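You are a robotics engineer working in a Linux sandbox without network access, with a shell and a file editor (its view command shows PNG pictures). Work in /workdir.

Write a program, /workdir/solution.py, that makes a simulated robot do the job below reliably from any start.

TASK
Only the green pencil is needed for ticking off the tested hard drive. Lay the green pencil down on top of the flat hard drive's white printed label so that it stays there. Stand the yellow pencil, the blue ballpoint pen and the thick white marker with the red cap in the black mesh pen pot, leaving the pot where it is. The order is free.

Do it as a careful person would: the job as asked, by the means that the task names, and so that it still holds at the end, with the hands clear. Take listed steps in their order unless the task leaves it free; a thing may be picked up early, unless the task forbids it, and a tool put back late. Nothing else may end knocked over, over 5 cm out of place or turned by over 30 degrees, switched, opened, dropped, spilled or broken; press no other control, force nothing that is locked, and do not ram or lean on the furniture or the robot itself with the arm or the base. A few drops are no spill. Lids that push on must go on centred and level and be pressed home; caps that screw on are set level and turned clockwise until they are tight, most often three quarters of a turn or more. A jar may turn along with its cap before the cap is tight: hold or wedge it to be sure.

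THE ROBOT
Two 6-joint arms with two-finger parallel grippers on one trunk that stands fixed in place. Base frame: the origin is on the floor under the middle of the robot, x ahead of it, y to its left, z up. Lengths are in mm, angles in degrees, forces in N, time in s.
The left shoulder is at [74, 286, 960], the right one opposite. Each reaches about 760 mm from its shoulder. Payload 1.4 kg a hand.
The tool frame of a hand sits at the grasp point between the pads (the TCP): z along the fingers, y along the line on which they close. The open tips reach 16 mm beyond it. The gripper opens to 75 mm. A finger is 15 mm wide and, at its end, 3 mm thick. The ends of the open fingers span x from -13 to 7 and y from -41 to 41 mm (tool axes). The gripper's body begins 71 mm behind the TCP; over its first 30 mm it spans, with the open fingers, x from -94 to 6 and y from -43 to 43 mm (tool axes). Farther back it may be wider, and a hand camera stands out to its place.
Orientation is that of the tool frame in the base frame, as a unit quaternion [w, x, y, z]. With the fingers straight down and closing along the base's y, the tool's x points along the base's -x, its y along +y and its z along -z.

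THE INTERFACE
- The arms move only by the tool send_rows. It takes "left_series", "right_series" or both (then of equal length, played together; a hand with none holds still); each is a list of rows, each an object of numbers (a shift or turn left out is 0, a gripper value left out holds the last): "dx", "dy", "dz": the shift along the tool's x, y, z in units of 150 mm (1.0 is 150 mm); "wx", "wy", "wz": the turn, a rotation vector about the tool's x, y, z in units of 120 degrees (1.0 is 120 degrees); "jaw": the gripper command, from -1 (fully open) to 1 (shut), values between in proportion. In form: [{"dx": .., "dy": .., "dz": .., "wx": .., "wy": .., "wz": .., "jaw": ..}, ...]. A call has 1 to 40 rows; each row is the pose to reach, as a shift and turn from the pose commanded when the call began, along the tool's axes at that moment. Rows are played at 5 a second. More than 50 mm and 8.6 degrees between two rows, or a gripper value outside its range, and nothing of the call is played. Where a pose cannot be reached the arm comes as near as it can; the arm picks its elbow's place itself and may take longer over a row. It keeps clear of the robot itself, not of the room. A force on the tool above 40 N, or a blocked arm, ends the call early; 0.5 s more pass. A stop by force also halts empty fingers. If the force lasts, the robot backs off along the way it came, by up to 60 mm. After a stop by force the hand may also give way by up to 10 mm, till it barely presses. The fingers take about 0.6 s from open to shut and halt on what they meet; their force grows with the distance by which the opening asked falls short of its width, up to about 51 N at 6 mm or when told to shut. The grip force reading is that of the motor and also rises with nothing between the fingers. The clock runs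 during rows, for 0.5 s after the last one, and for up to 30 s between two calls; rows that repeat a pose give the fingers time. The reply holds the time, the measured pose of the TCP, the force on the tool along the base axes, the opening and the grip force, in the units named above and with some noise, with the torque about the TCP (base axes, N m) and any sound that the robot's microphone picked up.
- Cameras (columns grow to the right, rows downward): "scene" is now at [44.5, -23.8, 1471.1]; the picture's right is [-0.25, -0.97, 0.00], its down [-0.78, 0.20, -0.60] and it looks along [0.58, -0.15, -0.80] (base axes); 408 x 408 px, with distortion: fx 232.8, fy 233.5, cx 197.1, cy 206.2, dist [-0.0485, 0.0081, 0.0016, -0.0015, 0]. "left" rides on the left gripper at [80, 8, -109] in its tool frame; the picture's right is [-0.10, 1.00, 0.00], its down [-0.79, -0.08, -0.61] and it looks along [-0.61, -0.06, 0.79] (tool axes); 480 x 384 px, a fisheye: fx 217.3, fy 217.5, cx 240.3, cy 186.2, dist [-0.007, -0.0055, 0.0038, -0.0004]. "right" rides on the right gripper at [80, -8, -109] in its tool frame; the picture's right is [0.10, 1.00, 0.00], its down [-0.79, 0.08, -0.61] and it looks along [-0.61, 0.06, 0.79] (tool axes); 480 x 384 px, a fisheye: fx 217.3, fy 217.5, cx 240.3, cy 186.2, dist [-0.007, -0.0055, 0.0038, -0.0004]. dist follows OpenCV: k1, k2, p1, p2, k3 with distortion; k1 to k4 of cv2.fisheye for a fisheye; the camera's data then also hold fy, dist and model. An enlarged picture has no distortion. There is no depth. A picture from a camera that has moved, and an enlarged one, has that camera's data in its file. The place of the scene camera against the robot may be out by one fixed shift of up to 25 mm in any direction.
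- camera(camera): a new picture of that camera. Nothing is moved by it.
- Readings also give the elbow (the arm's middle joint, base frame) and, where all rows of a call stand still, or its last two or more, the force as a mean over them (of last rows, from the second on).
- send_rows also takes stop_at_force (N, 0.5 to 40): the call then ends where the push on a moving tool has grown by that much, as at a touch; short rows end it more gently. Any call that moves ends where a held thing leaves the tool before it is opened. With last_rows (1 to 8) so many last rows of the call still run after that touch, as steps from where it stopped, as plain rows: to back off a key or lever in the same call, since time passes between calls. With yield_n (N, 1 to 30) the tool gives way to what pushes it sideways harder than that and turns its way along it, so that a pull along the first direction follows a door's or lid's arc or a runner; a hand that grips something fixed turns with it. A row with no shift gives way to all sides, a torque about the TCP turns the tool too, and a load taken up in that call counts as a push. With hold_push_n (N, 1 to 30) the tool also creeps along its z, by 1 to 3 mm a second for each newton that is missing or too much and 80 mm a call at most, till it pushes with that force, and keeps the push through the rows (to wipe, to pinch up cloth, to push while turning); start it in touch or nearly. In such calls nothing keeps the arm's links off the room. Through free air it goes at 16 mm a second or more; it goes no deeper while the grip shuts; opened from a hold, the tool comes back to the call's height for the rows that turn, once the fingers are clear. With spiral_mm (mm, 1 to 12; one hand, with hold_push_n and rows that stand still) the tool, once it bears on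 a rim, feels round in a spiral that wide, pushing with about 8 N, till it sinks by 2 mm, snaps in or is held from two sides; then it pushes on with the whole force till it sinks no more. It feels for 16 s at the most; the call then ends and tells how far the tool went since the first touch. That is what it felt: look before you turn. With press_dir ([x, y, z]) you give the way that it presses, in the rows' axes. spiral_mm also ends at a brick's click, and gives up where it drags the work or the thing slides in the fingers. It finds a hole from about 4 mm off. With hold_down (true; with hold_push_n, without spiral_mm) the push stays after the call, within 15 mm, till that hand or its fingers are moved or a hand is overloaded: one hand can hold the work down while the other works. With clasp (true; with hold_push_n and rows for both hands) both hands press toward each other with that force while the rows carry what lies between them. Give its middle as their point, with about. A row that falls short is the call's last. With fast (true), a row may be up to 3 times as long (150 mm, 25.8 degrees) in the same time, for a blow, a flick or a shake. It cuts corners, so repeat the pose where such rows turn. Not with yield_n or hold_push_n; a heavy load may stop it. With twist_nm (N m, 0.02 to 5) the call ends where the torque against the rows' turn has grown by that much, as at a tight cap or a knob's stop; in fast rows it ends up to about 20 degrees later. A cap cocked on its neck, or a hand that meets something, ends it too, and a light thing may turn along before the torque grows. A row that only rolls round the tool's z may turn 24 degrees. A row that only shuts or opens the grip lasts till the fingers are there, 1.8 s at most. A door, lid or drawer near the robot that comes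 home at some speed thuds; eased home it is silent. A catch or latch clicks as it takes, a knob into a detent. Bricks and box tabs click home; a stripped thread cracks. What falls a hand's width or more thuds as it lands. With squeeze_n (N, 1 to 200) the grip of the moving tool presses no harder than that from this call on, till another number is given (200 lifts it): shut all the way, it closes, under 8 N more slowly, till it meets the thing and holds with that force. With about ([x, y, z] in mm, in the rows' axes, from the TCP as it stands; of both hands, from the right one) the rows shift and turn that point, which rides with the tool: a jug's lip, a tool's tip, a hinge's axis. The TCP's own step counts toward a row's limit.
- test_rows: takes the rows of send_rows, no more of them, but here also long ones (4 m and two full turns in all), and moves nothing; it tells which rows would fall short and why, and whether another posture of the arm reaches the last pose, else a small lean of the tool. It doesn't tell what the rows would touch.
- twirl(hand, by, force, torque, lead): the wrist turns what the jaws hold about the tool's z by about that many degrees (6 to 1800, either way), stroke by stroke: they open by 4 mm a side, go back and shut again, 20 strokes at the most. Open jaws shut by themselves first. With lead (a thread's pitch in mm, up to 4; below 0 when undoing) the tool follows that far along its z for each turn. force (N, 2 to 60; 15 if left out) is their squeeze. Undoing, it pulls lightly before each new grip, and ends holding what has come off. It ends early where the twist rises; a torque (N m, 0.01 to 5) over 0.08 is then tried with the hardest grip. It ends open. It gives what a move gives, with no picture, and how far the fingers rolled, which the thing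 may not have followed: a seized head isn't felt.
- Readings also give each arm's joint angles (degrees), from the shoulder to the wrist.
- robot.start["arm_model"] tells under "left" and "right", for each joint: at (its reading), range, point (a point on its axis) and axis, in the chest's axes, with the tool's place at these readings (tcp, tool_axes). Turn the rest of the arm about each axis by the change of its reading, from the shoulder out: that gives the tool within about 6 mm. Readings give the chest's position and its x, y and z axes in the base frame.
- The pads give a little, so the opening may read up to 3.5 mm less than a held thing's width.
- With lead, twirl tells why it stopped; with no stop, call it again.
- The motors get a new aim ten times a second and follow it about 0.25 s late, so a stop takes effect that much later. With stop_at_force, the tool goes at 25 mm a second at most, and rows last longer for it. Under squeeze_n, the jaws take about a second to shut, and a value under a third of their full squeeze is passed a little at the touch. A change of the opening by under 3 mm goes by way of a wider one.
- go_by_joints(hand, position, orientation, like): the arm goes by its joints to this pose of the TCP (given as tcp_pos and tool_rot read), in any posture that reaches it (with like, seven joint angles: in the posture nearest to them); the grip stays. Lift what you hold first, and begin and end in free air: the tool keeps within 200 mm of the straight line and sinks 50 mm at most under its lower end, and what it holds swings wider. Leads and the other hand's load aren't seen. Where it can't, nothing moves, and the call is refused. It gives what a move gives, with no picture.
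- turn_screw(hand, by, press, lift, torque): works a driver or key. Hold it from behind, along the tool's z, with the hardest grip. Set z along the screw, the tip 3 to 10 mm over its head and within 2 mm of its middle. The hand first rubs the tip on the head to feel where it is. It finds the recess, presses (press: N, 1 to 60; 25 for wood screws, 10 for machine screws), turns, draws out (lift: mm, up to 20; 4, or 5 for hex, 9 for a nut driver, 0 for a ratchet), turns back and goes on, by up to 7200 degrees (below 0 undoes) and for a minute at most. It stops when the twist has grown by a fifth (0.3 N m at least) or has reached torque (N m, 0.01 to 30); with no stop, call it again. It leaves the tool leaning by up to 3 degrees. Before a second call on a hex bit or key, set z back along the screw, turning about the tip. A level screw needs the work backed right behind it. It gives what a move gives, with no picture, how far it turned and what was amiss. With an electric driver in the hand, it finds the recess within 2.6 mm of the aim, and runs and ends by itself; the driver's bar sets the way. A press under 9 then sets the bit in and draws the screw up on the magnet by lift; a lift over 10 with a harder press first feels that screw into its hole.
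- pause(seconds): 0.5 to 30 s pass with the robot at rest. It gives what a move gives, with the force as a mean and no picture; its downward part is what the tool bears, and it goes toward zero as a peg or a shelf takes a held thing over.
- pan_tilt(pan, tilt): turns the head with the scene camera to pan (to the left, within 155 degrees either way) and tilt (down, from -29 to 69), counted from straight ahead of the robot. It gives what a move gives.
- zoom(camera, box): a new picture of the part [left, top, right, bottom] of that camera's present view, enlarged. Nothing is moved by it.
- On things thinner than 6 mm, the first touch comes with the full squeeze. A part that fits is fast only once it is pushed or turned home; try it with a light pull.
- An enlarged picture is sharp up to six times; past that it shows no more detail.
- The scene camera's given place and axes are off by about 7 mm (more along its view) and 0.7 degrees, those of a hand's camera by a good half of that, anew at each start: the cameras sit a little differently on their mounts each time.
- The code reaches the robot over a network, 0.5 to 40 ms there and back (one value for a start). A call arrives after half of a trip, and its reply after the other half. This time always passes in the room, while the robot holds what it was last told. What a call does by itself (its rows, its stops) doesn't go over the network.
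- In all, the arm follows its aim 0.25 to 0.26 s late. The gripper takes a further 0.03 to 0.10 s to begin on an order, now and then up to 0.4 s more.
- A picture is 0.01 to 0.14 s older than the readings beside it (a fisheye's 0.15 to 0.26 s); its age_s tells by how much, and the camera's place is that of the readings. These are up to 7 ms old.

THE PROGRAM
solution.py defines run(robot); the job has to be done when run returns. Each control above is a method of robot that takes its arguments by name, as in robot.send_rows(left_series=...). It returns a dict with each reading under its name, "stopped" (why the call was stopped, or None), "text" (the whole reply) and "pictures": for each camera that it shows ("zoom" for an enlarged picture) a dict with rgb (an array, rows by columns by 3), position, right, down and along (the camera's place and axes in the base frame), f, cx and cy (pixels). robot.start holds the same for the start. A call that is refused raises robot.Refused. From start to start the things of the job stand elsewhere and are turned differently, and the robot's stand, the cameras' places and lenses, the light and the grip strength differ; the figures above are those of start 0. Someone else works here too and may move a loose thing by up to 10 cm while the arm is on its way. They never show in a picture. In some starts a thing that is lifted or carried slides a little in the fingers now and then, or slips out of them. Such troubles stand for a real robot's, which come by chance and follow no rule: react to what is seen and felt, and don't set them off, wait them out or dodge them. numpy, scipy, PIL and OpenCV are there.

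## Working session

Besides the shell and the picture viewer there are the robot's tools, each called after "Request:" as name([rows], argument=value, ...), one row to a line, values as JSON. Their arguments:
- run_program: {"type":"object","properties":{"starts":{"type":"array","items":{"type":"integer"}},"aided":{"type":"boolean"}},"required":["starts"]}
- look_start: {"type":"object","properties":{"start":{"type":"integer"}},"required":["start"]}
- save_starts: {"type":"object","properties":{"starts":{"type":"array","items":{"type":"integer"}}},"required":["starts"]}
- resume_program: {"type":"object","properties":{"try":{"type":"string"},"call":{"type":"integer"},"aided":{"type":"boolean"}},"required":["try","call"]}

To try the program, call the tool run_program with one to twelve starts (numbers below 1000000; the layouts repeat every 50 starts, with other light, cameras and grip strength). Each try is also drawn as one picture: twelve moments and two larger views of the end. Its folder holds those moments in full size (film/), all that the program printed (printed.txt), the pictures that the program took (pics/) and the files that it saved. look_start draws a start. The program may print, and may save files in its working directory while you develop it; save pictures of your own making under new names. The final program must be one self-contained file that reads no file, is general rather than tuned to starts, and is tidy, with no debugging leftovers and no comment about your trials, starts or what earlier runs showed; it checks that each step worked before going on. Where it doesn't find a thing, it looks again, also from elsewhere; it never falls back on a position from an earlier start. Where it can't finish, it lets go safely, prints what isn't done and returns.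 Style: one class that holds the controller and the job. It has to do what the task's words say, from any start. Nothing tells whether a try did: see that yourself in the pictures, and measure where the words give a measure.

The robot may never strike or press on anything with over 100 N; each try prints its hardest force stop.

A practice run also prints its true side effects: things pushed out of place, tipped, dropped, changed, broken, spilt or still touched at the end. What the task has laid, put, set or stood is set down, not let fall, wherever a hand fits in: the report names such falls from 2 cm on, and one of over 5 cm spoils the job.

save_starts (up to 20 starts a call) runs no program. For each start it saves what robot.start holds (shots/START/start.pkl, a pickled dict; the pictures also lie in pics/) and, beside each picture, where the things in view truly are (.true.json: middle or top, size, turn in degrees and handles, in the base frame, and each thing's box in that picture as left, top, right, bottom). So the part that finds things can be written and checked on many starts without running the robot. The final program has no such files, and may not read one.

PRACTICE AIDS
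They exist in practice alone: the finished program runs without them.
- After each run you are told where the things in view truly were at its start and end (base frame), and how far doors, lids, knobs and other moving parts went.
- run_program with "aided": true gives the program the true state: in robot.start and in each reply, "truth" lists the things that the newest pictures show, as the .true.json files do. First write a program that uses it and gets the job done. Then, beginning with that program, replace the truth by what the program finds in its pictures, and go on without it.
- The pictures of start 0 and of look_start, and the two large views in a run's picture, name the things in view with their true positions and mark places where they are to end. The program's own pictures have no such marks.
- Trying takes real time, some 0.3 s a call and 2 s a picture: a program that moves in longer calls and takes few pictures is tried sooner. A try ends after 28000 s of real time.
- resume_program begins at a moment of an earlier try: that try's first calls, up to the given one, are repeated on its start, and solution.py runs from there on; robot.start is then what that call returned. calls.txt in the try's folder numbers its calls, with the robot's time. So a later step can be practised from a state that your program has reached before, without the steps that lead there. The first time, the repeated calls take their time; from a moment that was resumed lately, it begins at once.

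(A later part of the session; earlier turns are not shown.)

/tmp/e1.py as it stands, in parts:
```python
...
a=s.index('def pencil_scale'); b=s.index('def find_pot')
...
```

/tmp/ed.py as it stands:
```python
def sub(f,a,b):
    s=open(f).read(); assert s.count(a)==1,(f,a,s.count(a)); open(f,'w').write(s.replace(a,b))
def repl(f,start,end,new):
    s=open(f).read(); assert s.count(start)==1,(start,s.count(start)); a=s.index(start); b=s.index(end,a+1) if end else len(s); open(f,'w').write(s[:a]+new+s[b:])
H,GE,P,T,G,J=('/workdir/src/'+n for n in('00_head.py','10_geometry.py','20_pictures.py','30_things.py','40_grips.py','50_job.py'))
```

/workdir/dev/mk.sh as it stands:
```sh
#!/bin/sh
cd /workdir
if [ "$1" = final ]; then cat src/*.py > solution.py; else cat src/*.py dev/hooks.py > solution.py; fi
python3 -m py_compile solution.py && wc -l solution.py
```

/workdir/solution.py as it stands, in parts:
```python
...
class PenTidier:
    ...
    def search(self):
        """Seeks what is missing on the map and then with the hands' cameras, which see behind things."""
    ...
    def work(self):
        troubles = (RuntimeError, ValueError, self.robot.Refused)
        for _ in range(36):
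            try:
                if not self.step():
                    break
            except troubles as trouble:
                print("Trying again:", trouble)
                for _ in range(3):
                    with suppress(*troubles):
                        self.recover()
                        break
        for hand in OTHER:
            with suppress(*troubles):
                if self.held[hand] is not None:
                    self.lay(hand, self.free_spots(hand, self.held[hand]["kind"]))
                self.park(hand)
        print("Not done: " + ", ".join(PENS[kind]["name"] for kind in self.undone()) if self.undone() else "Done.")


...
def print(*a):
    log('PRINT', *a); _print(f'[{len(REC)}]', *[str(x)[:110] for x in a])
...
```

Request:
run_program(starts=[484,476,453,456,457,464,466,468,473,479])

```text
start 484: the program ran to its end; ended at 560 s after 370 calls; force stops 0; side effects: none; picture: runs/050_start484/film.png
truly, at the start (base frame, mm): pencil middle [480.0, -293.0, 764.0], turned -77.0 degrees; hard drive middle [673.0, -145.0, 764.0], turned -80.0 degrees; pencil middle [473.0, -7.0, 764.0], turned 79.0 degrees; pot of pens top [576.0, 105.0, 764.0], turned 82.0 degrees; pen middle [607.0, -15.0, 765.0], turned 129.0 degrees; marker pen middle [579.0, 310.0, 769.0], turned 106.0 degrees; pen middle [550.0, 95.0, 835.0], turned 18.0 degrees; pen pot middle [576.0, 105.0, 809.0], turned 82.0 degrees; pen middle [602.0, 117.0, 835.0], turned -158.0 degrees; laptop fan wheel middle [549.0, -655.0, 785.0], turned to 0.0 degrees (shut 0.0, open 360.0)
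truly, at the end (base frame, mm): pencil middle [674.0, -147.0, 772.0], turned 48.0 degrees; hard drive middle [673.0, -145.0, 764.0], turned -80.0 degrees; pencil middle [601.0, 85.0, 850.0], turned -55.0 degrees; pot of pens top [576.0, 105.0, 764.0], turned 82.0 degrees; pen middle [579.0, 82.0, 833.0], turned -79.0 degrees; marker pen middle [567.0, 124.0, 831.0], turned -61.0 degrees; battery lock slider middle [509.0, -631.0, 791.0], slid to 0.0 (shut 0.0, open 3.0); laptop fan wheel middle [549.0, -655.0, 785.0], turned to 0.0 degrees (shut 0.0, open 360.0)
truly, parts that move: laptop fan wheel turns from 0 (shut) to 360 (open) degrees: 0 at the start, 0 to 0 on the way, 0 at the end; battery lock slider slides from 0 (shut) to 3 (open) mm: 0 at the start, 0 to 0 on the way, 0 at the end; memory test key slides from 0 (shut) to 2 (open) mm: -0 at the start, -0 to -0 on the way, -0 at the end; clone key slides from 0 (shut) to 2 (open) mm: -0 at the start, -0 to -0 on the way, -0 at the end; first contact spring slides from 0 (shut) to 2 (open) mm: -0 at the start, -0 to -0 on the way, -0 at the end; second contact spring slides from 0 (shut) to 2 (open) mm: -0 at the start, -0 to -0 on the way, -0 at the end; drive dock switch turns from -12 (shut) to 12 (open) degrees: -12 at the start, -12 to -12 on the way, -12 at the end; first control key slides from 0 (shut) to 3 (open) mm: -0 at the start, -0 to -0 on the way, -0 at the end
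[370] Done.

start 476: the program ran to its end; ended at 565 s after 378 calls; force stops 0; side effects: none; picture: runs/050_start476/film.png
truly, at the start (base frame, mm): pencil middle [497.0, -325.0, 764.0], turned -4.0 degrees; hard drive middle [548.0, -237.0, 764.0], turned -164.0 degrees; pencil middle [434.0, 31.0, 764.0], turned -82.0 degrees; pot of pens top [525.0, 49.0, 764.0], turned -73.0 degrees; pen middle [566.0, -70.0, 765.0], turned 169.0 degrees; marker pen middle [536.0, 301.0, 769.0], turned -156.0 degrees; pen middle [506.0, 27.0, 835.0], turned 47.0 degrees; pen middle [545.0, 69.0, 835.0], turned -137.0 degrees; pen pot middle [525.0, 49.0, 809.0], turned -73.0 degrees; laptop fan wheel middle [499.0, -704.0, 785.0], turned to 0.0 degrees (shut 0.0, open 360.0)
truly, at the end (base frame, mm): pencil middle [540.0, -236.0, 772.0], turned 16.0 degrees; hard drive middle [548.0, -236.0, 764.0], turned -164.0 degrees; pencil middle [523.0, 66.0, 836.0], turned -50.0 degrees; pot of pens top [525.0, 48.0, 764.0], turned -73.0 degrees; pen middle [535.0, 24.0, 833.0], turned 102.0 degrees; marker pen middle [508.0, 52.0, 831.0], turned -113.0 degrees; dust brush middle [674.0, -442.0, 765.0], turned 90.0 degrees; solder reel middle [638.0, -618.0, 793.0], turned -90.0 degrees
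truly, parts that move: laptop fan wheel turns from 0 (shut) to 360 (open) degrees: 0 at the start, 0 to 0 on the way, 0 at the end; memory test key slides from 0 (shut) to 2 (open) mm: -0 at the start, -0 to -0 on the way, -0 at the end; first contact spring slides from 0 (shut) to 2 (open) mm: -0 at the start, -0 to -0 on the way, -0 at the end; second contact spring slides from 0 (shut) to 2 (open) mm: -0 at the start, -0 to -0 on the way, -0 at the end; alt key slides from 0 (shut) to 3 (open) mm: -0 at the start, -0 to -0 on the way, -0 at the end
[378] Done.

start 453: the program ran to its end; ended at 481 s after 330 calls; force stops 0; side effects: none; picture: runs/050_start453/film.png
truly, at the start (base frame, mm): pencil middle [451.0, -193.0, 764.0], turned 83.0 degrees; hard drive middle [561.0, -191.0, 764.0], turned -143.0 degrees; pencil middle [431.0, 151.0, 764.0], turned -94.0 degrees; pot of pens top [621.0, 68.0, 764.0], turned -47.0 degrees; pen middle [533.0, -36.0, 765.0], turned 93.0 degrees; marker pen middle [499.0, 340.0, 769.0], turned -51.0 degrees; pen middle [614.0, 40.0, 835.0], turned 73.0 degrees; pen middle [630.0, 95.0, 835.0], turned -111.0 degrees; laptop fan wheel middle [499.0, -654.0, 785.0], turned to 0.0 degrees (shut 0.0, open 360.0); pen pot middle [621.0, 68.0, 809.0], turned -47.0 degrees; solder reel middle [638.0, -568.0, 793.0], turned -90.0 degrees; memory module middle [493.0, -790.0, 782.0], turned -96.0 degrees; memory module middle [503.0, -791.0, 786.0], turned -96.0 degrees; dust brush middle [674.0, -392.0, 765.0], turned 90.0 degrees
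truly, at the end (base frame, mm): pencil middle [556.0, -196.0, 772.0], turned 37.0 degrees; hard drive middle [561.0, -191.0, 764.0], turned -143.0 degrees; pencil middle [652.0, 75.0, 849.0], turned -160.0 degrees; pot of pens top [621.0, 68.0, 764.0], turned -47.0 degrees; pen middle [641.0, 56.0, 833.0], turned 137.0 degrees; marker pen middle [606.0, 73.0, 831.0], turned -57.0 degrees; laptop fan wheel middle [499.0, -654.0, 785.0], turned to 0.0 degrees (shut 0.0, open 360.0); solder reel middle [638.0, -568.0, 793.0], turned -90.0 degrees; caddy screw middle [592.0, -632.0, 790.0], turned to 0.0 degrees (shut 0.0, open 720.0)
truly, parts that move: laptop fan wheel turns from 0 (shut) to 360 (open) degrees: 0 at the start, 0 to 0 on the way, 0 at the end; caddy screw turns from 0 (shut) to 720 (open) degrees: 0 at the start, 0 to 0 on the way, 0 at the end; memory test key slides from 0 (shut) to 2 (open) mm: -0 at the start, -0 to -0 on the way, -0 at the end; brass wool slides from 0 (shut) to 11 (open) mm: -0 at the start, -0 to -0 on the way, -0 at the end; second contact spring slides from 0 (shut) to 2 (open) mm: -0 at the start, -0 to -0 on the way, -0 at the end; first contact spring slides from 0 (shut) to 2 (open) mm: -0 at the start, -0 to -0 on the way, -0 at the end; drive dock switch turns from -12 (shut) to 12 (open) degrees: -12 at the start, -12 to -12 on the way, -12 at the end; clone key slides from 0 (shut) to 2 (open) mm: -0 at the start, -0 to -0 on the way, -0 at the end
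[330] Done.

start 456: the program ran to its end; ended at 633 s after 432 calls; force stops 0; side effects: none; picture: runs/050_start456/film.png
truly, at the start (base frame, mm): pencil middle [488.0, -312.0, 764.0], turned -103.0 degrees; hard drive middle [603.0, -256.0, 764.0], turned 1.0 degrees; pencil middle [445.0, 48.0, 764.0], turned -46.0 degrees; pot of pens top [582.0, 70.0, 764.0], turned -109.0 degrees; pen middle [554.0, -78.0, 765.0], turned 150.0 degrees; marker pen middle [490.0, 211.0, 769.0], turned -118.0 degrees; pen middle [554.0, 63.0, 835.0], turned 11.0 degrees; pen pot middle [582.0, 70.0, 809.0], turned -109.0 degrees; pen middle [610.0, 75.0, 835.0], turned -173.0 degrees; rechargeable cell middle [716.0, -136.0, 767.0], turned -82.0 degrees; rechargeable cell middle [728.0, -169.0, 767.0], turned -113.0 degrees; dust brush middle [674.0, -442.0, 765.0], turned 90.0 degrees; memory module middle [696.0, 162.0, 765.0], turned -90.0 degrees; blue power board middle [730.0, -380.0, 779.0], turned -90.0 degrees; board holder middle [730.0, -380.0, 770.0], turned -90.0 degrees; iron cord middle [770.0, -255.0, 771.0]
truly, at the end (base frame, mm): pencil middle [616.0, -254.0, 772.0], turned -148.0 degrees; hard drive middle [602.0, -255.0, 764.0], turned 2.0 degrees; pencil middle [559.0, 91.0, 849.0], turned 150.0 degrees; pot of pens top [582.0, 70.0, 764.0], turned -109.0 degrees; pen middle [576.0, 91.0, 832.0], turned -74.0 degrees; marker pen middle [588.0, 49.0, 831.0], turned 90.0 degrees; dust brush middle [674.0, -442.0, 765.0], turned 90.0 degrees; solder reel middle [638.0, -618.0, 793.0], turned -90.0 degrees; first control key middle [724.0, -522.0, 776.0], slid to -0.0 (shut 0.0, open 3.0); blue power board middle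 [730.0, -380.0, 779.0], turned -90.0 degrees; board holder middle [730.0, -380.0, 770.0], turned -90.0 degrees
truly, parts that move: battery lock slider slides from 0 (shut) to 3 (open) mm: 0 at the start, 0 to 0 on the way, 0 at the end; laptop fan wheel turns from 0 (shut) to 360 (open) degrees: 0 at the start, 0 to 0 on the way, 0 at the end; first control key slides from 0 (shut) to 3 (open) mm: -0 at the start, -0 to -0 on the way, -0 at the end; menu key slides from 0 (shut) to 3 (open) mm: -0 at the start, -0 to -0 on the way, -0 at the end; memory test key slides from 0 (shut) to 2 (open) mm: -0 at the start, -0 to -0 on the way, -0 at the end; first contact spring slides from 0 (shut) to 2 (open) mm: -0 at the start, -0 to -0 on the way, -0 at the end; second contact spring slides from 0 (shut) to 2 (open) mm: -0 at the start, -0 to -0 on the way, -0 at the end; alt key slides from 0 (shut) to 3 (open) mm: -0 at the start, -0 to -0 on the way, -0 at the end
[93] Trying again: the right hand has lost the blue ballpoint pen
[432] Done.

start 457: the program ran to its end; ended at 561 s after 369 calls; force stops 0; side effects: none; picture: runs/050_start457/film.png
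truly, at the start (base frame, mm): pencil middle [394.0, -183.0, 764.0], turned 98.0 degrees; hard drive middle [518.0, -289.0, 764.0], turned 147.0 degrees; pencil middle [436.0, 57.0, 764.0], turned 0.0 degrees; pot of pens top [540.0, 136.0, 764.0], turned 151.0 degrees; pen middle [481.0, -34.0, 765.0], turned 85.0 degrees; marker pen middle [492.0, 330.0, 769.0], turned 77.0 degrees; pen middle [540.0, 108.0, 835.0], turned 87.0 degrees; pen middle [539.0, 165.0, 835.0], turned -89.0 degrees; pen pot middle [540.0, 136.0, 809.0], turned 151.0 degrees; rechargeable cell middle [666.0, -86.0, 767.0], turned -82.0 degrees; memory module middle [646.0, 212.0, 765.0], turned -90.0 degrees; rechargeable cell middle [678.0, -119.0, 767.0], turned -113.0 degrees; antistatic tray middle [665.0, 210.0, 767.0], turned -90.0 degrees; memory module middle [684.0, 206.0, 765.0], turned -90.0 degrees; dust brush middle [624.0, -392.0, 765.0], turned 90.0 degrees
truly, at the end (base frame, mm): pencil middle [515.0, -289.0, 772.0], turned 148.0 degrees; hard drive middle [517.0, -290.0, 764.0], turned 147.0 degrees; pencil middle [565.0, 154.0, 850.0], turned -148.0 degrees; pot of pens top [540.0, 136.0, 764.0], turned 151.0 degrees; pen middle [561.0, 123.0, 832.0], turned 142.0 degrees; marker pen middle [525.0, 135.0, 831.0], turned -19.0 degrees; solder reel middle [588.0, -568.0, 793.0], turned -90.0 degrees; caddy screw middle [542.0, -632.0, 790.0], turned to 0.0 degrees (shut 0.0, open 720.0); laptop fan wheel middle [449.0, -654.0, 785.0], turned to 0.0 degrees (shut 0.0, open 360.0); dust brush middle [624.0, -392.0, 765.0], turned 90.0 degrees; first control key middle [674.0, -472.0, 776.0], slid to -0.0 (shut 0.0, open 3.0); menu key middle [671.0, -496.0, 776.0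], slid to -0.0 (shut 0.0, open 3.0); caddy screw middle [605.0, -639.0, 790.0], turned to 0.0 degrees (shut 0.0, open 720.0); alt key middle [668.0, -519.0, 776.0], slid to -0.0 (shut 0.0, open 3.0); cleaning swab middle [635.0, 462.0, 763.0], turned -87.0 degrees; pen middle [539.0, 165.0, 834.0], turned -90.0 degrees
truly, parts that move: battery lock slider slides from 0 (shut) to 3 (open) mm: 0 at the start, 0 to 0 on the way, 0 at the end; laptop fan wheel turns from 0 (shut) to 360 (open) degrees: 0 at the start, 0 to 0 on the way, 0 at the end; first control key slides from 0 (shut) to 3 (open) mm: -0 at the start, -0 to -0 on the way, -0 at the end; alt key slides from 0 (shut) to 3 (open) mm: -0 at the start, -0 to -0 on the way, -0 at the end; caddy screw turns from 0 (shut) to 720 (open) degrees: 0 at the start, 0 to 0 on the way, 0 at the end; menu key slides from 0 (shut) to 3 (open) mm: -0 at the start, -0 to -0 on the way, -0 at the end; caddy screw turns from 0 (shut) to 720 (open) degrees: 0 at the start, 0 to 0 on the way, 0 at the end; memory test key slides from 0 (shut) to 2 (open) mm: -0 at the start, -0 to -0 on the way, -0 at the end
[369] Done.

start 464: the program ran to its end; ended at 576 s after 381 calls; force stops 0; side effects: none; picture: runs/050_start464/film.png
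truly, at the start (base frame, mm): pencil middle [540.0, -275.0, 764.0], turned -129.0 degrees; hard drive middle [590.0, -60.0, 764.0], turned -39.0 degrees; pencil middle [478.0, 144.0, 764.0], turned 86.0 degrees; pot of pens top [606.0, 118.0, 764.0], turned -178.0 degrees; pen middle [589.0, 37.0, 765.0], turned 178.0 degrees; marker pen middle [536.0, 375.0, 769.0], turned -176.0 degrees; pen middle [590.0, 142.0, 835.0], turned -58.0 degrees; pen middle [620.0, 93.0, 835.0], turned 118.0 degrees; pen pot middle [606.0, 118.0, 809.0], turned -178.0 degrees; laptop fan wheel middle [499.0, -654.0, 785.0], turned to 0.0 degrees (shut 0.0, open 360.0); solder reel middle [638.0, -568.0, 793.0], turned -90.0 degrees; memory module middle [696.0, 212.0, 765.0], turned -90.0 degrees; dust brush middle [674.0, -392.0, 765.0], turned 90.0 degrees
truly, at the end (base frame, mm): pencil middle [591.0, -61.0, 772.0], turned 163.0 degrees; hard drive middle [590.0, -60.0, 764.0], turned -39.0 degrees; pencil middle [637.0, 117.0, 849.0], turned 180.0 degrees; pot of pens top [606.0, 118.0, 764.0], turned -178.0 degrees; pen middle [615.0, 138.0, 832.0], turned -112.0 degrees; marker pen middle [596.0, 101.0, 831.0], turned 24.0 degrees; battery lock slider middle [459.0, -631.0, 791.0], slid to 0.0 (shut 0.0, open 3.0); solder reel middle [638.0, -568.0, 793.0], turned -90.0 degrees; caddy screw middle [592.0, -632.0, 790.0], turned to 0.0 degrees (shut 0.0, open 720.0); laptop fan wheel middle [499.0, -654.0, 785.0], turned to 0.0 degrees (shut 0.0, open 360.0); dust brush middle [674.0, -392.0, 765.0], turned 90.0 degrees; space key middle [711.0, -584.0, 776.0], slid to -0.0 (shut 0.0, open 3.0)
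truly, parts that move: laptop fan wheel turns from 0 (shut) to 360 (open) degrees: 0 at the start, 0 to 0 on the way, 0 at the end; first control key slides from 0 (shut) to 3 (open) mm: -0 at the start, -0 to -0 on the way, -0 at the end; space key slides from 0 (shut) to 3 (open) mm: -0 at the start, -0 to -0 on the way, -0 at the end; first shift key slides from 0 (shut) to 3 (open) mm: -0 at the start, -0 to -0 on the way, -0 at the end; caddy screw turns from 0 (shut) to 720 (open) degrees: 0 at the start, 0 to 0 on the way, 0 at the end; caddy screw turns from 0 (shut) to 720 (open) degrees: 0 at the start, 0 to 0 on the way, 0 at the end; menu key slides from 0 (shut) to 3 (open) mm: -0 at the start, -0 to -0 on the way, -0 at the end; alt key slides from 0 (shut) to 3 (open) mm: -0 at the start, -0 to -0 on the way, -0 at the end
[381] Done.

start 466: the program ran to its end; ended at 509 s after 336 calls; force stops 0; side effects: none; picture: runs/050_start466/film.png
truly, at the start (base frame, mm): pencil middle [396.0, -130.0, 764.0], turned 130.0 degrees; hard drive middle [544.0, -200.0, 764.0], turned -178.0 degrees; pencil middle [410.0, 94.0, 764.0], turned 58.0 degrees; pot of pens top [525.0, 192.0, 764.0], turned 89.0 degrees; pen middle [547.0, -79.0, 765.0], turned -101.0 degrees; marker pen middle [472.0, 323.0, 769.0], turned -108.0 degrees; pen middle [500.0, 179.0, 835.0], turned 25.0 degrees; pen pot middle [525.0, 192.0, 809.0], turned 89.0 degrees; pen middle [549.0, 207.0, 835.0], turned -151.0 degrees; memory module middle [646.0, 212.0, 765.0], turned -90.0 degrees; antistatic tray middle [665.0, 210.0, 767.0], turned -90.0 degrees; rechargeable cell middle [666.0, -86.0, 767.0], turned -82.0 degrees; memory module middle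 [684.0, 206.0, 765.0], turned -90.0 degrees; rechargeable cell middle [678.0, -119.0, 767.0], turned -113.0 degrees
truly, at the end (base frame, mm): pencil middle [545.0, -200.0, 772.0], turned -13.0 degrees; hard drive middle [544.0, -203.0, 764.0], turned -178.0 degrees; pencil middle [552.0, 173.0, 849.0], turned 119.0 degrees; pot of pens top [526.0, 192.0, 764.0], turned 89.0 degrees; pen middle [525.0, 169.0, 832.0], turned 85.0 degrees; marker pen middle [525.0, 209.0, 831.0], turned -58.0 degrees; pen middle [550.0, 206.0, 834.0], turned -151.0 degrees; pen middle [501.0, 179.0, 835.0], turned 25.0 degrees; solder reel middle [588.0, -568.0, 793.0], turned -90.0 degrees; cleaning swab middle [635.0, 462.0, 763.0], turned -87.0 degrees; caddy screw middle [542.0, -632.0, 790.0], turned to 0.0 degrees (shut 0.0, open 720.0); flux remover beaker middle [735.0, 452.0, 823.0], turned -90.0 degrees; laptop fan wheel middle [449.0, -654.0, 785.0], turned to 0.0 degrees (shut 0.0, open 360.0); dust brush middle [624.0, -392.0, 765.0], turned 90.0 degrees; pen pot middle [526.0, 192.0, 809.0], turned 89.0 degrees; caddy screw middle [605.0, -639.0, 790.0], turned to 0.0 degrees (shut 0.0, open 720.0)
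truly, parts that move: battery lock slider slides from 0 (shut) to 3 (open) mm: 0 at the start, 0 to 0 on the way, 0 at the end; laptop fan wheel turns from 0 (shut) to 360 (open) degrees: 0 at the start, 0 to 0 on the way, 0 at the end; first control key slides from 0 (shut) to 3 (open) mm: -0 at the start, -0 to -0 on the way, -0 at the end; caddy screw turns from 0 (shut) to 720 (open) degrees: 0 at the start, 0 to 0 on the way, 0 at the end; memory test key slides from 0 (shut) to 2 (open) mm: -0 at the start, -0 to -0 on the way, -0 at the end; first contact spring slides from 0 (shut) to 2 (open) mm: -0 at the start, -0 to -0 on the way, -0 at the end; second contact spring slides from 0 (shut) to 2 (open) mm: -0 at the start, -0 to -0 on the way, -0 at the end; brass wool slides from 0 (shut) to 11 (open) mm: -0 at the start, -0 to -0 on the way, -0 at the end
[336] Done.

start 468: the program ran to its end; ended at 715 s after 482 calls; force stops 0; side effects: none; picture: runs/050_start468/film.png
truly, at the start (base frame, mm): pencil middle [466.0, -205.0, 764.0], turned -69.0 degrees; hard drive middle [571.0, -227.0, 764.0], turned 88.0 degrees; pencil middle [423.0, -9.0, 764.0], turned 84.0 degrees; pot of pens top [641.0, 53.0, 764.0], turned 176.0 degrees; pen middle [551.0, -58.0, 765.0], turned -22.0 degrees; marker pen middle [506.0, 320.0, 769.0], turned 12.0 degrees; pen middle [627.0, 78.0, 835.0], turned -64.0 degrees; pen pot middle [641.0, 53.0, 809.0], turned 176.0 degrees; pen middle [653.0, 27.0, 835.0], turned 112.0 degrees; memory module middle [696.0, 212.0, 765.0], turned -90.0 degrees; antistatic tray middle [715.0, 210.0, 767.0], turned -90.0 degrees; memory module middle [734.0, 206.0, 765.0], turned -90.0 degrees;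 green circuit board middle [716.0, 348.0, 765.0], turned -71.0 degrees
truly, at the end (base frame, mm): pencil middle [568.0, -224.0, 772.0], turned -99.0 degrees; hard drive middle [571.0, -227.0, 764.0], turned 88.0 degrees; pencil middle [612.0, 60.0, 849.0], turned -19.0 degrees; pot of pens top [641.0, 53.0, 764.0], turned 176.0 degrees; pen middle [664.0, 61.0, 834.0], turned -156.0 degrees; marker pen middle [628.0, 43.0, 831.0], turned -22.0 degrees; battery lock slider middle [459.0, -631.0, 791.0], slid to 0.0 (shut 0.0, open 3.0); laptop fan wheel middle [499.0, -654.0, 785.0], turned to 0.0 degrees (shut 0.0, open 360.0); solder reel middle [638.0, -568.0, 793.0], turned -90.0 degrees; caddy screw middle [592.0, -632.0, 790.0], turned to 0.0 degrees (shut 0.0, open 720.0)
truly, parts that move: battery lock slider slides from 0 (shut) to 3 (open) mm: 0 at the start, 0 to 0 on the way, 0 at the end; laptop fan wheel turns from 0 (shut) to 360 (open) degrees: 0 at the start, 0 to 0 on the way, 0 at the end; caddy screw turns from 0 (shut) to 720 (open) degrees: 0 at the start, 0 to 0 on the way, 0 at the end; memory test key slides from 0 (shut) to 2 (open) mm: -0 at the start, -0 to -0 on the way, -0 at the end; first contact spring slides from 0 (shut) to 2 (open) mm: -0 at the start, -0 to -0 on the way, -0 at the end; brass wool slides from 0 (shut) to 11 (open) mm: -0 at the start, -0 to -0 on the way, -0 at the end; second contact spring slides from 0 (shut) to 2 (open) mm: -0 at the start, -0 to -0 on the way, -0 at the end; clone key slides from 0 (shut) to 2 (open) mm: -0 at the start, -0 to -0 on the way, -0 at the end
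[88] Trying again: the left hand has lost the blue ballpoint pen
[322] Trying again: the left hand has lost the yellow pencil
[482] Done.

start 473: the program ran to its end; ended at 537 s after 366 calls; force stops 0; side effects: none; picture: runs/050_start473/film.png
truly, at the start (base frame, mm): pencil middle [462.0, -199.0, 764.0], turned 61.0 degrees; hard drive middle [591.0, -207.0, 764.0], turned 50.0 degrees; pencil middle [447.0, 4.0, 764.0], turned 64.0 degrees; pot of pens top [597.0, 104.0, 764.0], turned -12.0 degrees; pen middle [610.0, -56.0, 765.0], turned 126.0 degrees; marker pen middle [533.0, 366.0, 769.0], turned 164.0 degrees; pen middle [589.0, 131.0, 835.0], turned -76.0 degrees; pen middle [607.0, 77.0, 835.0], turned 108.0 degrees; pen pot middle [597.0, 104.0, 809.0], turned -12.0 degrees; rechargeable cell middle [716.0, -86.0, 767.0], turned -82.0 degrees; rechargeable cell middle [728.0, -119.0, 767.0], turned -113.0 degrees; dust brush middle [674.0, -392.0, 765.0], turned 90.0 degrees; blue power board middle [730.0, -330.0, 779.0], turned -90.0 degrees; board holder middle [730.0, -330.0, 770.0], turned -90.0 degrees
truly, at the end (base frame, mm): pencil middle [596.0, -207.0, 772.0], turned 27.0 degrees; hard drive middle [591.0, -207.0, 764.0], turned 50.0 degrees; pencil middle [628.0, 95.0, 850.0], turned 165.0 degrees; pot of pens top [597.0, 104.0, 764.0], turned -12.0 degrees; pen middle [615.0, 122.0, 833.0], turned -121.0 degrees; marker pen middle [582.0, 99.0, 831.0], turned 22.0 degrees; solder reel middle [638.0, -568.0, 793.0], turned -90.0 degrees; caddy screw middle [592.0, -632.0, 790.0], turned to 0.0 degrees (shut 0.0, open 720.0); laptop fan wheel middle [499.0, -654.0, 785.0], turned to 0.0 degrees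 (shut 0.0, open 360.0); dust brush middle [674.0, -392.0, 765.0], turned 90.0 degrees
truly, parts that move: battery lock slider slides from 0 (shut) to 3 (open) mm: 0 at the start, 0 to 0 on the way, 0 at the end; laptop fan wheel turns from 0 (shut) to 360 (open) degrees: 0 at the start, 0 to 0 on the way, 0 at the end; caddy screw turns from 0 (shut) to 720 (open) degrees: 0 at the start, 0 to 0 on the way, 0 at the end; memory test key slides from 0 (shut) to 2 (open) mm: -0 at the start, -0 to -0 on the way, -0 at the end; brass wool slides from 0 (shut) to 11 (open) mm: -0 at the start, -0 to -0 on the way, -0 at the end; caddy screw turns from 0 (shut) to 720 (open) degrees: 0 at the start, 0 to 0 on the way, 0 at the end; caddy screw turns from 0 (shut) to 720 (open) degrees: 0 at the start, 0 to 0 on the way, 0 at the end; clone key slides from 0 (shut) to 2 (open) mm: -0 at the start, -0 to -0 on the way, -0 at the end
[366] Done.

start 479: the program ran to its end; ended at 481 s after 326 calls; force stops 0; side effects: none; picture: runs/050_start479/film.png
truly, at the start (base frame, mm): pencil middle [390.0, -355.0, 764.0], turned -77.0 degrees; hard drive middle [547.0, -265.0, 764.0], turned -119.0 degrees; pencil middle [412.0, 79.0, 764.0], turned 67.0 degrees; pot of pens top [543.0, 23.0, 764.0], turned -56.0 degrees; pen middle [515.0, -140.0, 765.0], turned -153.0 degrees; marker pen middle [541.0, 296.0, 769.0], turned -120.0 degrees; pen middle [531.0, -3.0, 835.0], turned 64.0 degrees; pen middle [556.0, 48.0, 835.0], turned -120.0 degrees; pen pot middle [543.0, 23.0, 809.0], turned -56.0 degrees; memory module middle [646.0, 162.0, 765.0], turned -90.0 degrees; antistatic tray middle [665.0, 160.0, 767.0], turned -90.0 degrees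; rechargeable cell middle [666.0, -136.0, 767.0], turned -82.0 degrees; rechargeable cell middle [678.0, -169.0, 767.0], turned -113.0 degrees; dust brush middle [624.0, -442.0, 765.0], turned 90.0 degrees; memory module middle [684.0, 156.0, 765.0], turned -90.0 degrees; blue power board middle [680.0, -380.0, 779.0], turned -90.0 degrees
truly, at the end (base frame, mm): pencil middle [547.0, -265.0, 772.0], turned -111.0 degrees; hard drive middle [547.0, -265.0, 764.0], turned -119.0 degrees; pencil middle [574.0, 20.0, 850.0], turned 178.0 degrees; pen middle [556.0, 4.0, 833.0], turned 119.0 degrees; marker pen middle [526.0, 28.0, 831.0], turned -50.0 degrees; dust brush middle [624.0, -442.0, 765.0], turned 90.0 degrees; solder reel middle [588.0, -618.0, 793.0], turned -90.0 degrees; blue power board middle [680.0, -380.0, 779.0], turned -90.0 degrees; board holder middle [680.0, -380.0, 770.0], turned -90.0 degrees; cleaning swab middle [635.0, 412.0, 763.0], turned -87.0 degrees; flux remover beaker middle [735.0, 402.0, 823.0], turned -90.0 degrees; caddy screw middle [605.0, -689.0, 790.0], turned to 0.0 degrees (shut 0.0, open 720.0)
truly, parts that move: first control key slides from 0 (shut) to 3 (open) mm: -0 at the start, -0 to -0 on the way, -0 at the end; alt key slides from 0 (shut) to 3 (open) mm: -0 at the start, -0 to -0 on the way, -0 at the end; battery lock slider slides from 0 (shut) to 3 (open) mm: 0 at the start, 0 to 0 on the way, 0 at the end; caps lock key slides from 0 (shut) to 3 (open) mm: -0 at the start, -0 to -0 on the way, -0 at the end; letter x key slides from 0 (shut) to 3 (open) mm: -0 at the start, -0 to -0 on the way, -0 at the end; menu key slides from 0 (shut) to 3 (open) mm: -0 at the start, -0 to -0 on the way, -0 at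 the end; first shift key slides from 0 (shut) to 3 (open) mm: -0 at the start, -0 to -0 on the way, -0 at the end; backslash key slides from 0 (shut) to 3 (open) mm: -0 at the start, -0 to -0 on the way, -0 at the end
[326] Done.
```

View /workdir/runs/050_start476/film.png

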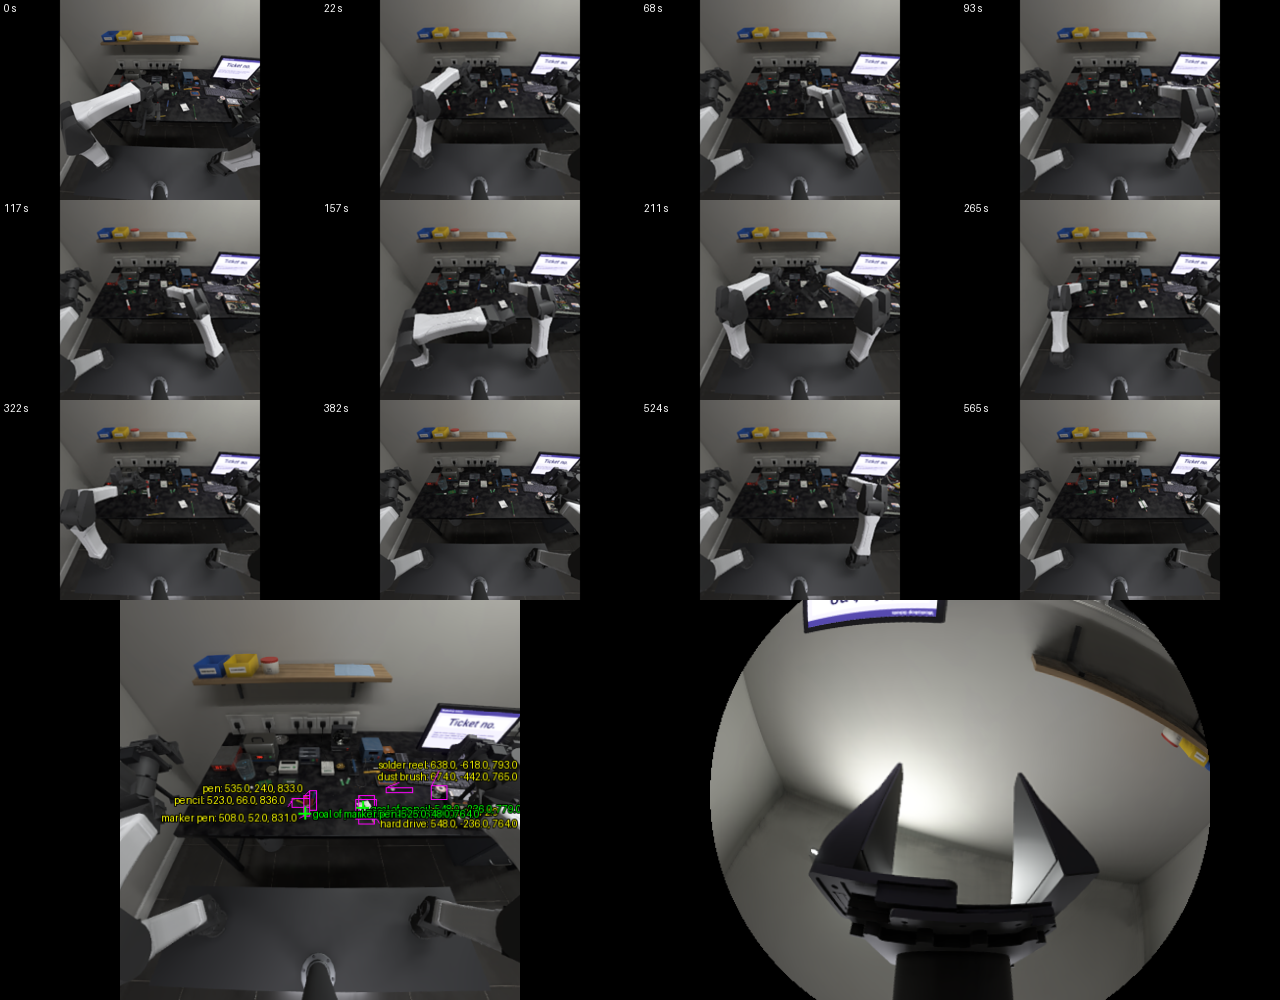

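```bash
cd /workdir; python3 - <<'E'
exec(open('/tmp/ed.py').read())
sub(J,'troubles = (RuntimeError, ValueError, self.robot.Refused)','troubles = (RuntimeError, ValueError, LookupError, cv2.error, self.robot.Refused)')
E
dev/mk.sh final; cp -r src src_v10; awk 'length>120' solution.py; python3 -m pyflakes solution.py 2>&1 | head; python3 - <<'E'
import ast,re,collections
s=open('/workdir/solution.py').read(); t=ast.parse(s)
words=collections.Counter(re.findall(r'[A-Za-z_]\w*',s))
names=[n.name for n in ast.walk(t) if isinstance(n,(ast.FunctionDef,ast.ClassDef))]+[x.id for n in t.body if isinstance(n,ast.Assign) for x in ast.walk(n) if isinstance(x,ast.Name) and isinstance(x.ctx,ast.Store)]+[a.asname or a.name for n in t.body if isinstance(n,(ast.Import,ast.ImportFrom)) for a in n.names]
print('unused top',[n for n in names if words[n]<2])
for f in ast.walk(t):
    if isinstance(f,ast.FunctionDef):
        st={x.id for x in ast.walk(f) if isinstance(x,ast.Name) and isinstance(x.ctx,ast.Store)}|{a.arg for a in f.args.args}
        ld={x.id for x in ast.walk(f) if isinstance(x,ast.Name) and isinstance(x.ctx,ast.Load)}
        u=st-ld-{'_','self'}
        if u: print(f.name,u)
print([l for l in s.split('\n') if re.search(r'open\(|pickle|truth|debug|trial|\bstart \d|earlier|TODO|imwrite',l)])
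E
grep -n "print(" solution.py; tail -5 solution.py
```

```text
1568 solution.py
python3.13: No module named pyflakes
unused top ['__init__']
[]
1554:                print("Trying again:", trouble)
1564:        print("Not done: " + ", ".join(PENS[kind]["name"] for kind in self.undone()) if self.undone() else "Done.")
        print("Not done: " + ", ".join(PENS[kind]["name"] for kind in self.undone()) if self.undone() else "Done.")


def run(robot):
    PenTidier(robot).work()
```

Request:
run_program(starts=[40,41,42,43,44])

```text
start 40: the program ran to its end; ended at 533 s after 367 calls; force stops 0; side effects: none; picture: runs/051_start40/film.png
truly, at the start (base frame, mm): pencil middle [429.0, -120.0, 764.0], turned -70.0 degrees; hard drive middle [631.0, -141.0, 764.0], turned -8.0 degrees; pencil middle [483.0, 256.0, 764.0], turned -97.0 degrees; pot of pens top [656.0, 125.0, 764.0], turned -9.0 degrees; pen middle [520.0, 51.0, 765.0], turned -173.0 degrees; marker pen middle [584.0, 392.0, 769.0], turned -14.0 degrees; pen middle [647.0, 152.0, 835.0], turned -73.0 degrees; laptop fan wheel middle [499.0, -604.0, 785.0], turned to 0.0 degrees (shut 0.0, open 360.0); pen pot middle [656.0, 125.0, 809.0], turned -9.0 degrees; pen middle [667.0, 98.0, 835.0], turned 111.0 degrees; memory module middle [696.0, 262.0, 765.0], turned -90.0 degrees; solder reel middle [638.0, -518.0, 793.0], turned -90.0 degrees; antistatic tray middle [715.0, 260.0, 767.0], turned -90.0 degrees; memory module middle [493.0, -740.0, 782.0], turned -96.0 degrees; memory module middle [503.0, -741.0, 786.0], turned -96.0 degrees; memory module middle [734.0, 256.0, 765.0], turned -90.0 degrees
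truly, at the end (base frame, mm): pencil middle [639.0, -139.0, 772.0], turned 172.0 degrees; hard drive middle [631.0, -141.0, 764.0], turned -8.0 degrees; pencil middle [686.0, 115.0, 850.0], turned 167.0 degrees; pot of pens top [656.0, 125.0, 764.0], turned -9.0 degrees; pen middle [680.0, 130.0, 832.0], turned -176.0 degrees; marker pen middle [642.0, 120.0, 831.0], turned -76.0 degrees; battery lock slider middle [459.0, -581.0, 791.0], slid to 0.0 (shut 0.0, open 3.0); laptop fan wheel middle [499.0, -604.0, 785.0], turned to 0.0 degrees (shut 0.0, open 360.0); caddy screw middle [592.0, -582.0, 790.0], turned to 0.0 degrees (shut 0.0, open 720.0); solder reel middle [638.0, -518.0, 793.0], turned -90.0 degrees; caddy screw middle [655.0, -589.0, 790.0], turned to 0.0 degrees (shut 0.0, open 720.0); cleaning swab middle [685.0, 512.0, 763.0], turned -87.0 degrees
truly, parts that move: laptop fan wheel turns from 0 (shut) to 360 (open) degrees: 0 at the start, 0 to 0 on the way, 0 at the end; battery lock slider slides from 0 (shut) to 3 (open) mm: 0 at the start, 0 to 0 on the way, 0 at the end; caddy screw turns from 0 (shut) to 720 (open) degrees: 0 at the start, 0 to 0 on the way, 0 at the end; caddy screw turns from 0 (shut) to 720 (open) degrees: 0 at the start, 0 to 0 on the way, 0 at the end; memory test key slides from 0 (shut) to 2 (open) mm: -0 at the start, -0 to -0 on the way, -0 at the end; first contact spring slides from 0 (shut) to 2 (open) mm: -0 at the start, -0 to -0 on the way, -0 at the end; brass wool slides from 0 (shut) to 11 (open) mm: -0 at the start, -0 to -0 on the way, -0 at the end; drive dock switch turns from -12 (shut) to 12 (open) degrees: -12 at the start, -12 to -12 on the way, -12 at the end
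Done.

start 41: the program ran to its end; ended at 530 s after 368 calls; force stops 0; side effects: none; picture: runs/051_start41/film.png
truly, at the start (base frame, mm): pencil middle [511.0, -285.0, 764.0], turned -159.0 degrees; hard drive middle [506.0, -185.0, 764.0], turned -16.0 degrees; pencil middle [454.0, 34.0, 764.0], turned -50.0 degrees; pot of pens top [610.0, 209.0, 764.0], turned -175.0 degrees; pen middle [609.0, -30.0, 765.0], turned 36.0 degrees; marker pen middle [451.0, 334.0, 769.0], turned -11.0 degrees; pen middle [592.0, 232.0, 835.0], turned -55.0 degrees; pen middle [626.0, 185.0, 835.0], turned 121.0 degrees; pen pot middle [610.0, 209.0, 809.0], turned -175.0 degrees; laptop fan wheel middle [499.0, -654.0, 785.0], turned to 0.0 degrees (shut 0.0, open 360.0); memory module middle [696.0, 212.0, 765.0], turned -90.0 degrees; antistatic tray middle [715.0, 210.0, 767.0], turned -90.0 degrees; memory module middle [734.0, 206.0, 765.0], turned -90.0 degrees
truly, at the end (base frame, mm): pencil middle [507.0, -185.0, 772.0], turned 165.0 degrees; hard drive middle [506.0, -185.0, 764.0], turned -16.0 degrees; pencil middle [641.0, 213.0, 850.0], turned -173.0 degrees; pot of pens top [610.0, 209.0, 764.0], turned -175.0 degrees; pen middle [627.0, 236.0, 839.0], turned 140.0 degrees; marker pen middle [596.0, 197.0, 831.0], turned 1.0 degrees; battery lock slider middle [459.0, -631.0, 791.0], slid to 0.0 (shut 0.0, open 3.0); pen middle [593.0, 232.0, 834.0], turned -55.0 degrees; laptop fan wheel middle [499.0, -654.0, 785.0], turned to 0.0 degrees (shut 0.0, open 360.0); solder reel middle [638.0, -568.0, 793.0], turned -90.0 degrees; caddy screw middle [592.0, -632.0, 790.0], turned to 0.0 degrees (shut 0.0, open 720.0)
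truly, parts that move: laptop fan wheel turns from 0 (shut) to 360 (open) degrees: 0 at the start, 0 to 0 on the way, 0 at the end; battery lock slider slides from 0 (shut) to 3 (open) mm: 0 at the start, 0 to 0 on the way, 0 at the end; caddy screw turns from 0 (shut) to 720 (open) degrees: 0 at the start, 0 to 0 on the way, 0 at the end; brass wool slides from 0 (shut) to 11 (open) mm: -0 at the start, -0 to -0 on the way, -0 at the end; memory test key slides from 0 (shut) to 2 (open) mm: -0 at the start, -0 to -0 on the way, -0 at the end; second contact spring slides from 0 (shut) to 2 (open) mm: -0 at the start, -0 to -0 on the way, -0 at the end; first control key slides from 0 (shut) to 3 (open) mm: -0 at the start, -0 to -0 on the way, -0 at the end; first shift key slides from 0 (shut) to 3 (open) mm: -0 at the start, -0 to -0 on the way, -0 at the end
Done.

start 42: the program ran to its end; ended at 511 s after 325 calls; force stops 0; side effects: none; picture: runs/051_start42/film.png
truly, at the start (base frame, mm): pencil middle [404.0, -130.0, 764.0], turned 90.0 degrees; hard drive middle [626.0, -45.0, 764.0], turned -94.0 degrees; pencil middle [491.0, 47.0, 764.0], turned -17.0 degrees; pot of pens top [492.0, 204.0, 764.0], turned -132.0 degrees; pen middle [489.0, -125.0, 765.0], turned 84.0 degrees; marker pen middle [516.0, 416.0, 769.0], turned -158.0 degrees; pen middle [464.0, 208.0, 835.0], turned -12.0 degrees; pen middle [519.0, 197.0, 835.0], turned 164.0 degrees; pen pot middle [492.0, 204.0, 809.0], turned -132.0 degrees
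truly, at the end (base frame, mm): pencil middle [626.0, -48.0, 772.0], turned 41.0 degrees; hard drive middle [626.0, -45.0, 764.0], turned -94.0 degrees; pencil middle [499.0, 174.0, 849.0], turned 80.0 degrees; pot of pens top [492.0, 204.0, 764.0], turned -131.0 degrees; pen middle [478.0, 189.0, 831.0], turned 49.0 degrees; marker pen middle [493.0, 226.0, 831.0], turned -82.0 degrees; battery lock slider middle [459.0, -581.0, 791.0], slid to 0.0 (shut 0.0, open 3.0); pen middle [464.0, 209.0, 835.0], turned -13.0 degrees; pen middle [520.0, 198.0, 835.0], turned 164.0 degrees; laptop fan wheel middle [499.0, -604.0, 785.0], turned to 0.0 degrees (shut 0.0, open 360.0); caddy screw middle [592.0, -582.0, 790.0], turned to 0.0 degrees (shut 0.0, open 720.0); solder reel middle [638.0, -518.0, 793.0], turned -90.0 degrees; pen pot middle [492.0, 204.0, 809.0], turned -131.0 degrees; caddy screw middle [655.0, -589.0, 790.0], turned to 0.0 degrees (shut 0.0, open 720.0)
truly, parts that move: battery lock slider slides from 0 (shut) to 3 (open) mm: 0 at the start, 0 to 0 on the way, 0 at the end; laptop fan wheel turns from 0 (shut) to 360 (open) degrees: 0 at the start, 0 to 0 on the way, 0 at the end; caddy screw turns from 0 (shut) to 720 (open) degrees: 0 at the start, 0 to 0 on the way, 0 at the end; caddy screw turns from 0 (shut) to 720 (open) degrees: 0 at the start, 0 to 0 on the way, 0 at the end; memory test key slides from 0 (shut) to 2 (open) mm: -0 at the start, -0 to -0 on the way, -0 at the end; first control key slides from 0 (shut) to 3 (open) mm: -0 at the start, -0 to -0 on the way, -0 at the end; first shift key slides from 0 (shut) to 3 (open) mm: -0 at the start, -0 to -0 on the way, -0 at the end; first contact spring slides from 0 (shut) to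 2 (open) mm: -0 at the start, -0 to -0 on the way, -0 at the end
Done.

start 43: the program ran to its end; ended at 527 s after 351 calls; force stops 0; side effects: none; picture: runs/051_start43/film.png
truly, at the start (base frame, mm): pencil middle [470.0, -233.0, 764.0], turned 92.0 degrees; hard drive middle [634.0, -179.0, 764.0], turned -99.0 degrees; pencil middle [474.0, 38.0, 764.0], turned -144.0 degrees; pot of pens top [625.0, 86.0, 764.0], turned 74.0 degrees; pen middle [459.0, -93.0, 765.0], turned -21.0 degrees; marker pen middle [474.0, 262.0, 769.0], turned -86.0 degrees; pen middle [597.0, 80.0, 835.0], turned 10.0 degrees; pen pot middle [625.0, 86.0, 809.0], turned 74.0 degrees; rechargeable cell middle [716.0, -86.0, 767.0], turned -82.0 degrees; dust brush middle [674.0, -392.0, 765.0], turned 90.0 degrees; pen middle [653.0, 94.0, 835.0], turned -166.0 degrees; rechargeable cell middle [728.0, -119.0, 767.0], turned -113.0 degrees
truly, at the end (base frame, mm): pencil middle [640.0, -185.0, 772.0], turned -114.0 degrees; hard drive middle [633.0, -179.0, 764.0], turned -98.0 degrees; pencil middle [616.0, 68.0, 837.0], turned -154.0 degrees; pot of pens top [625.0, 86.0, 764.0], turned 74.0 degrees; pen middle [614.0, 76.0, 826.0], turned 21.0 degrees; marker pen middle [622.0, 107.0, 831.0], turned -86.0 degrees; laptop fan wheel middle [499.0, -654.0, 785.0], turned to 0.0 degrees (shut 0.0, open 360.0); solder reel middle [638.0, -568.0, 793.0], turned -90.0 degrees; caddy screw middle [592.0, -632.0, 790.0], turned to 0.0 degrees (shut 0.0, open 720.0)
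truly, parts that move: battery lock slider slides from 0 (shut) to 3 (open) mm: 0 at the start, 0 to 0 on the way, 0 at the end; laptop fan wheel turns from 0 (shut) to 360 (open) degrees: 0 at the start, 0 to 0 on the way, 0 at the end; caddy screw turns from 0 (shut) to 720 (open) degrees: 0 at the start, 0 to 0 on the way, 0 at the end; memory test key slides from 0 (shut) to 2 (open) mm: -0 at the start, -0 to -0 on the way, -0 at the end; brass wool slides from 0 (shut) to 11 (open) mm: -0 at the start, -0 to -0 on the way, -0 at the end; first contact spring slides from 0 (shut) to 2 (open) mm: -0 at the start, -0 to -0 on the way, -0 at the end; second contact spring slides from 0 (shut) to 2 (open) mm: -0 at the start, -0 to -0 on the way, -0 at the end; drive dock switch turns from -12 (shut) to 12 (open) degrees: -12 at the start, -12 to -12 on the way, -12 at the end
Done.

start 44: the program ran to its end; ended at 492 s after 322 calls; force stops 0; side effects: none; picture: runs/051_start44/film.png
truly, at the start (base frame, mm): pencil middle [451.0, -316.0, 764.0], turned 95.0 degrees; hard drive middle [562.0, -349.0, 764.0], turned -101.0 degrees; pencil middle [470.0, -18.0, 764.0], turned 114.0 degrees; pot of pens top [647.0, 7.0, 764.0], turned -39.0 degrees; pen middle [550.0, -87.0, 765.0], turned 74.0 degrees; marker pen middle [473.0, 238.0, 769.0], turned -113.0 degrees; laptop fan wheel middle [499.0, -704.0, 785.0], turned to 0.0 degrees (shut 0.0, open 360.0); memory module middle [493.0, -840.0, 782.0], turned -96.0 degrees; memory module middle [503.0, -841.0, 786.0], turned -96.0 degrees; solder reel middle [638.0, -618.0, 793.0], turned -90.0 degrees; laptop lid middle [534.0, -834.0, 764.0], turned to -0.0 degrees (shut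 0.0, open 130.0); pen middle [644.0, -22.0, 835.0], turned 81.0 degrees; pen middle [652.0, 35.0, 835.0], turned -103.0 degrees; drive caddy middle [616.0, -744.0, 785.0], turned -96.0 degrees; laptop middle [533.0, -834.0, 780.0], turned -96.0 degrees; pen pot middle [647.0, 7.0, 809.0], turned -39.0 degrees
truly, at the end (base frame, mm): pencil middle [560.0, -354.0, 772.0], turned 64.0 degrees; hard drive middle [562.0, -349.0, 764.0], turned -101.0 degrees; pencil middle [623.0, 26.0, 848.0], turned -35.0 degrees; pot of pens top [647.0, 7.0, 764.0], turned -39.0 degrees; pen middle [672.0, 8.0, 833.0], turned -171.0 degrees; marker pen middle [631.0, 4.0, 831.0], turned -48.0 degrees
truly, parts that move: laptop fan wheel turns from 0 (shut) to 360 (open) degrees: 0 at the start, 0 to 0 on the way, 0 at the end; laptop lid turns from 0 (shut) to 130 (open) degrees: -0 at the start, -0 to -0 on the way, -0 at the end; memory test key slides from 0 (shut) to 2 (open) mm: -0 at the start, -0 to -0 on the way, -0 at the end; second contact spring slides from 0 (shut) to 2 (open) mm: -0 at the start, -0 to -0 on the way, -0 at the end; first contact spring slides from 0 (shut) to 2 (open) mm: -0 at the start, -0 to -0 on the way, -0 at the end; brass wool slides from 0 (shut) to 11 (open) mm: -0 at the start, -0 to -0 on the way, -0 at the end; drive dock switch turns from -12 (shut) to 12 (open) degrees: -12 at the start, -12 to -12 on the way, -12 at the end; clone key slides from 0 (shut) to 2 (open) mm: -0 at the start, -0 to -0 on the way, -0 at the end
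Done.
```

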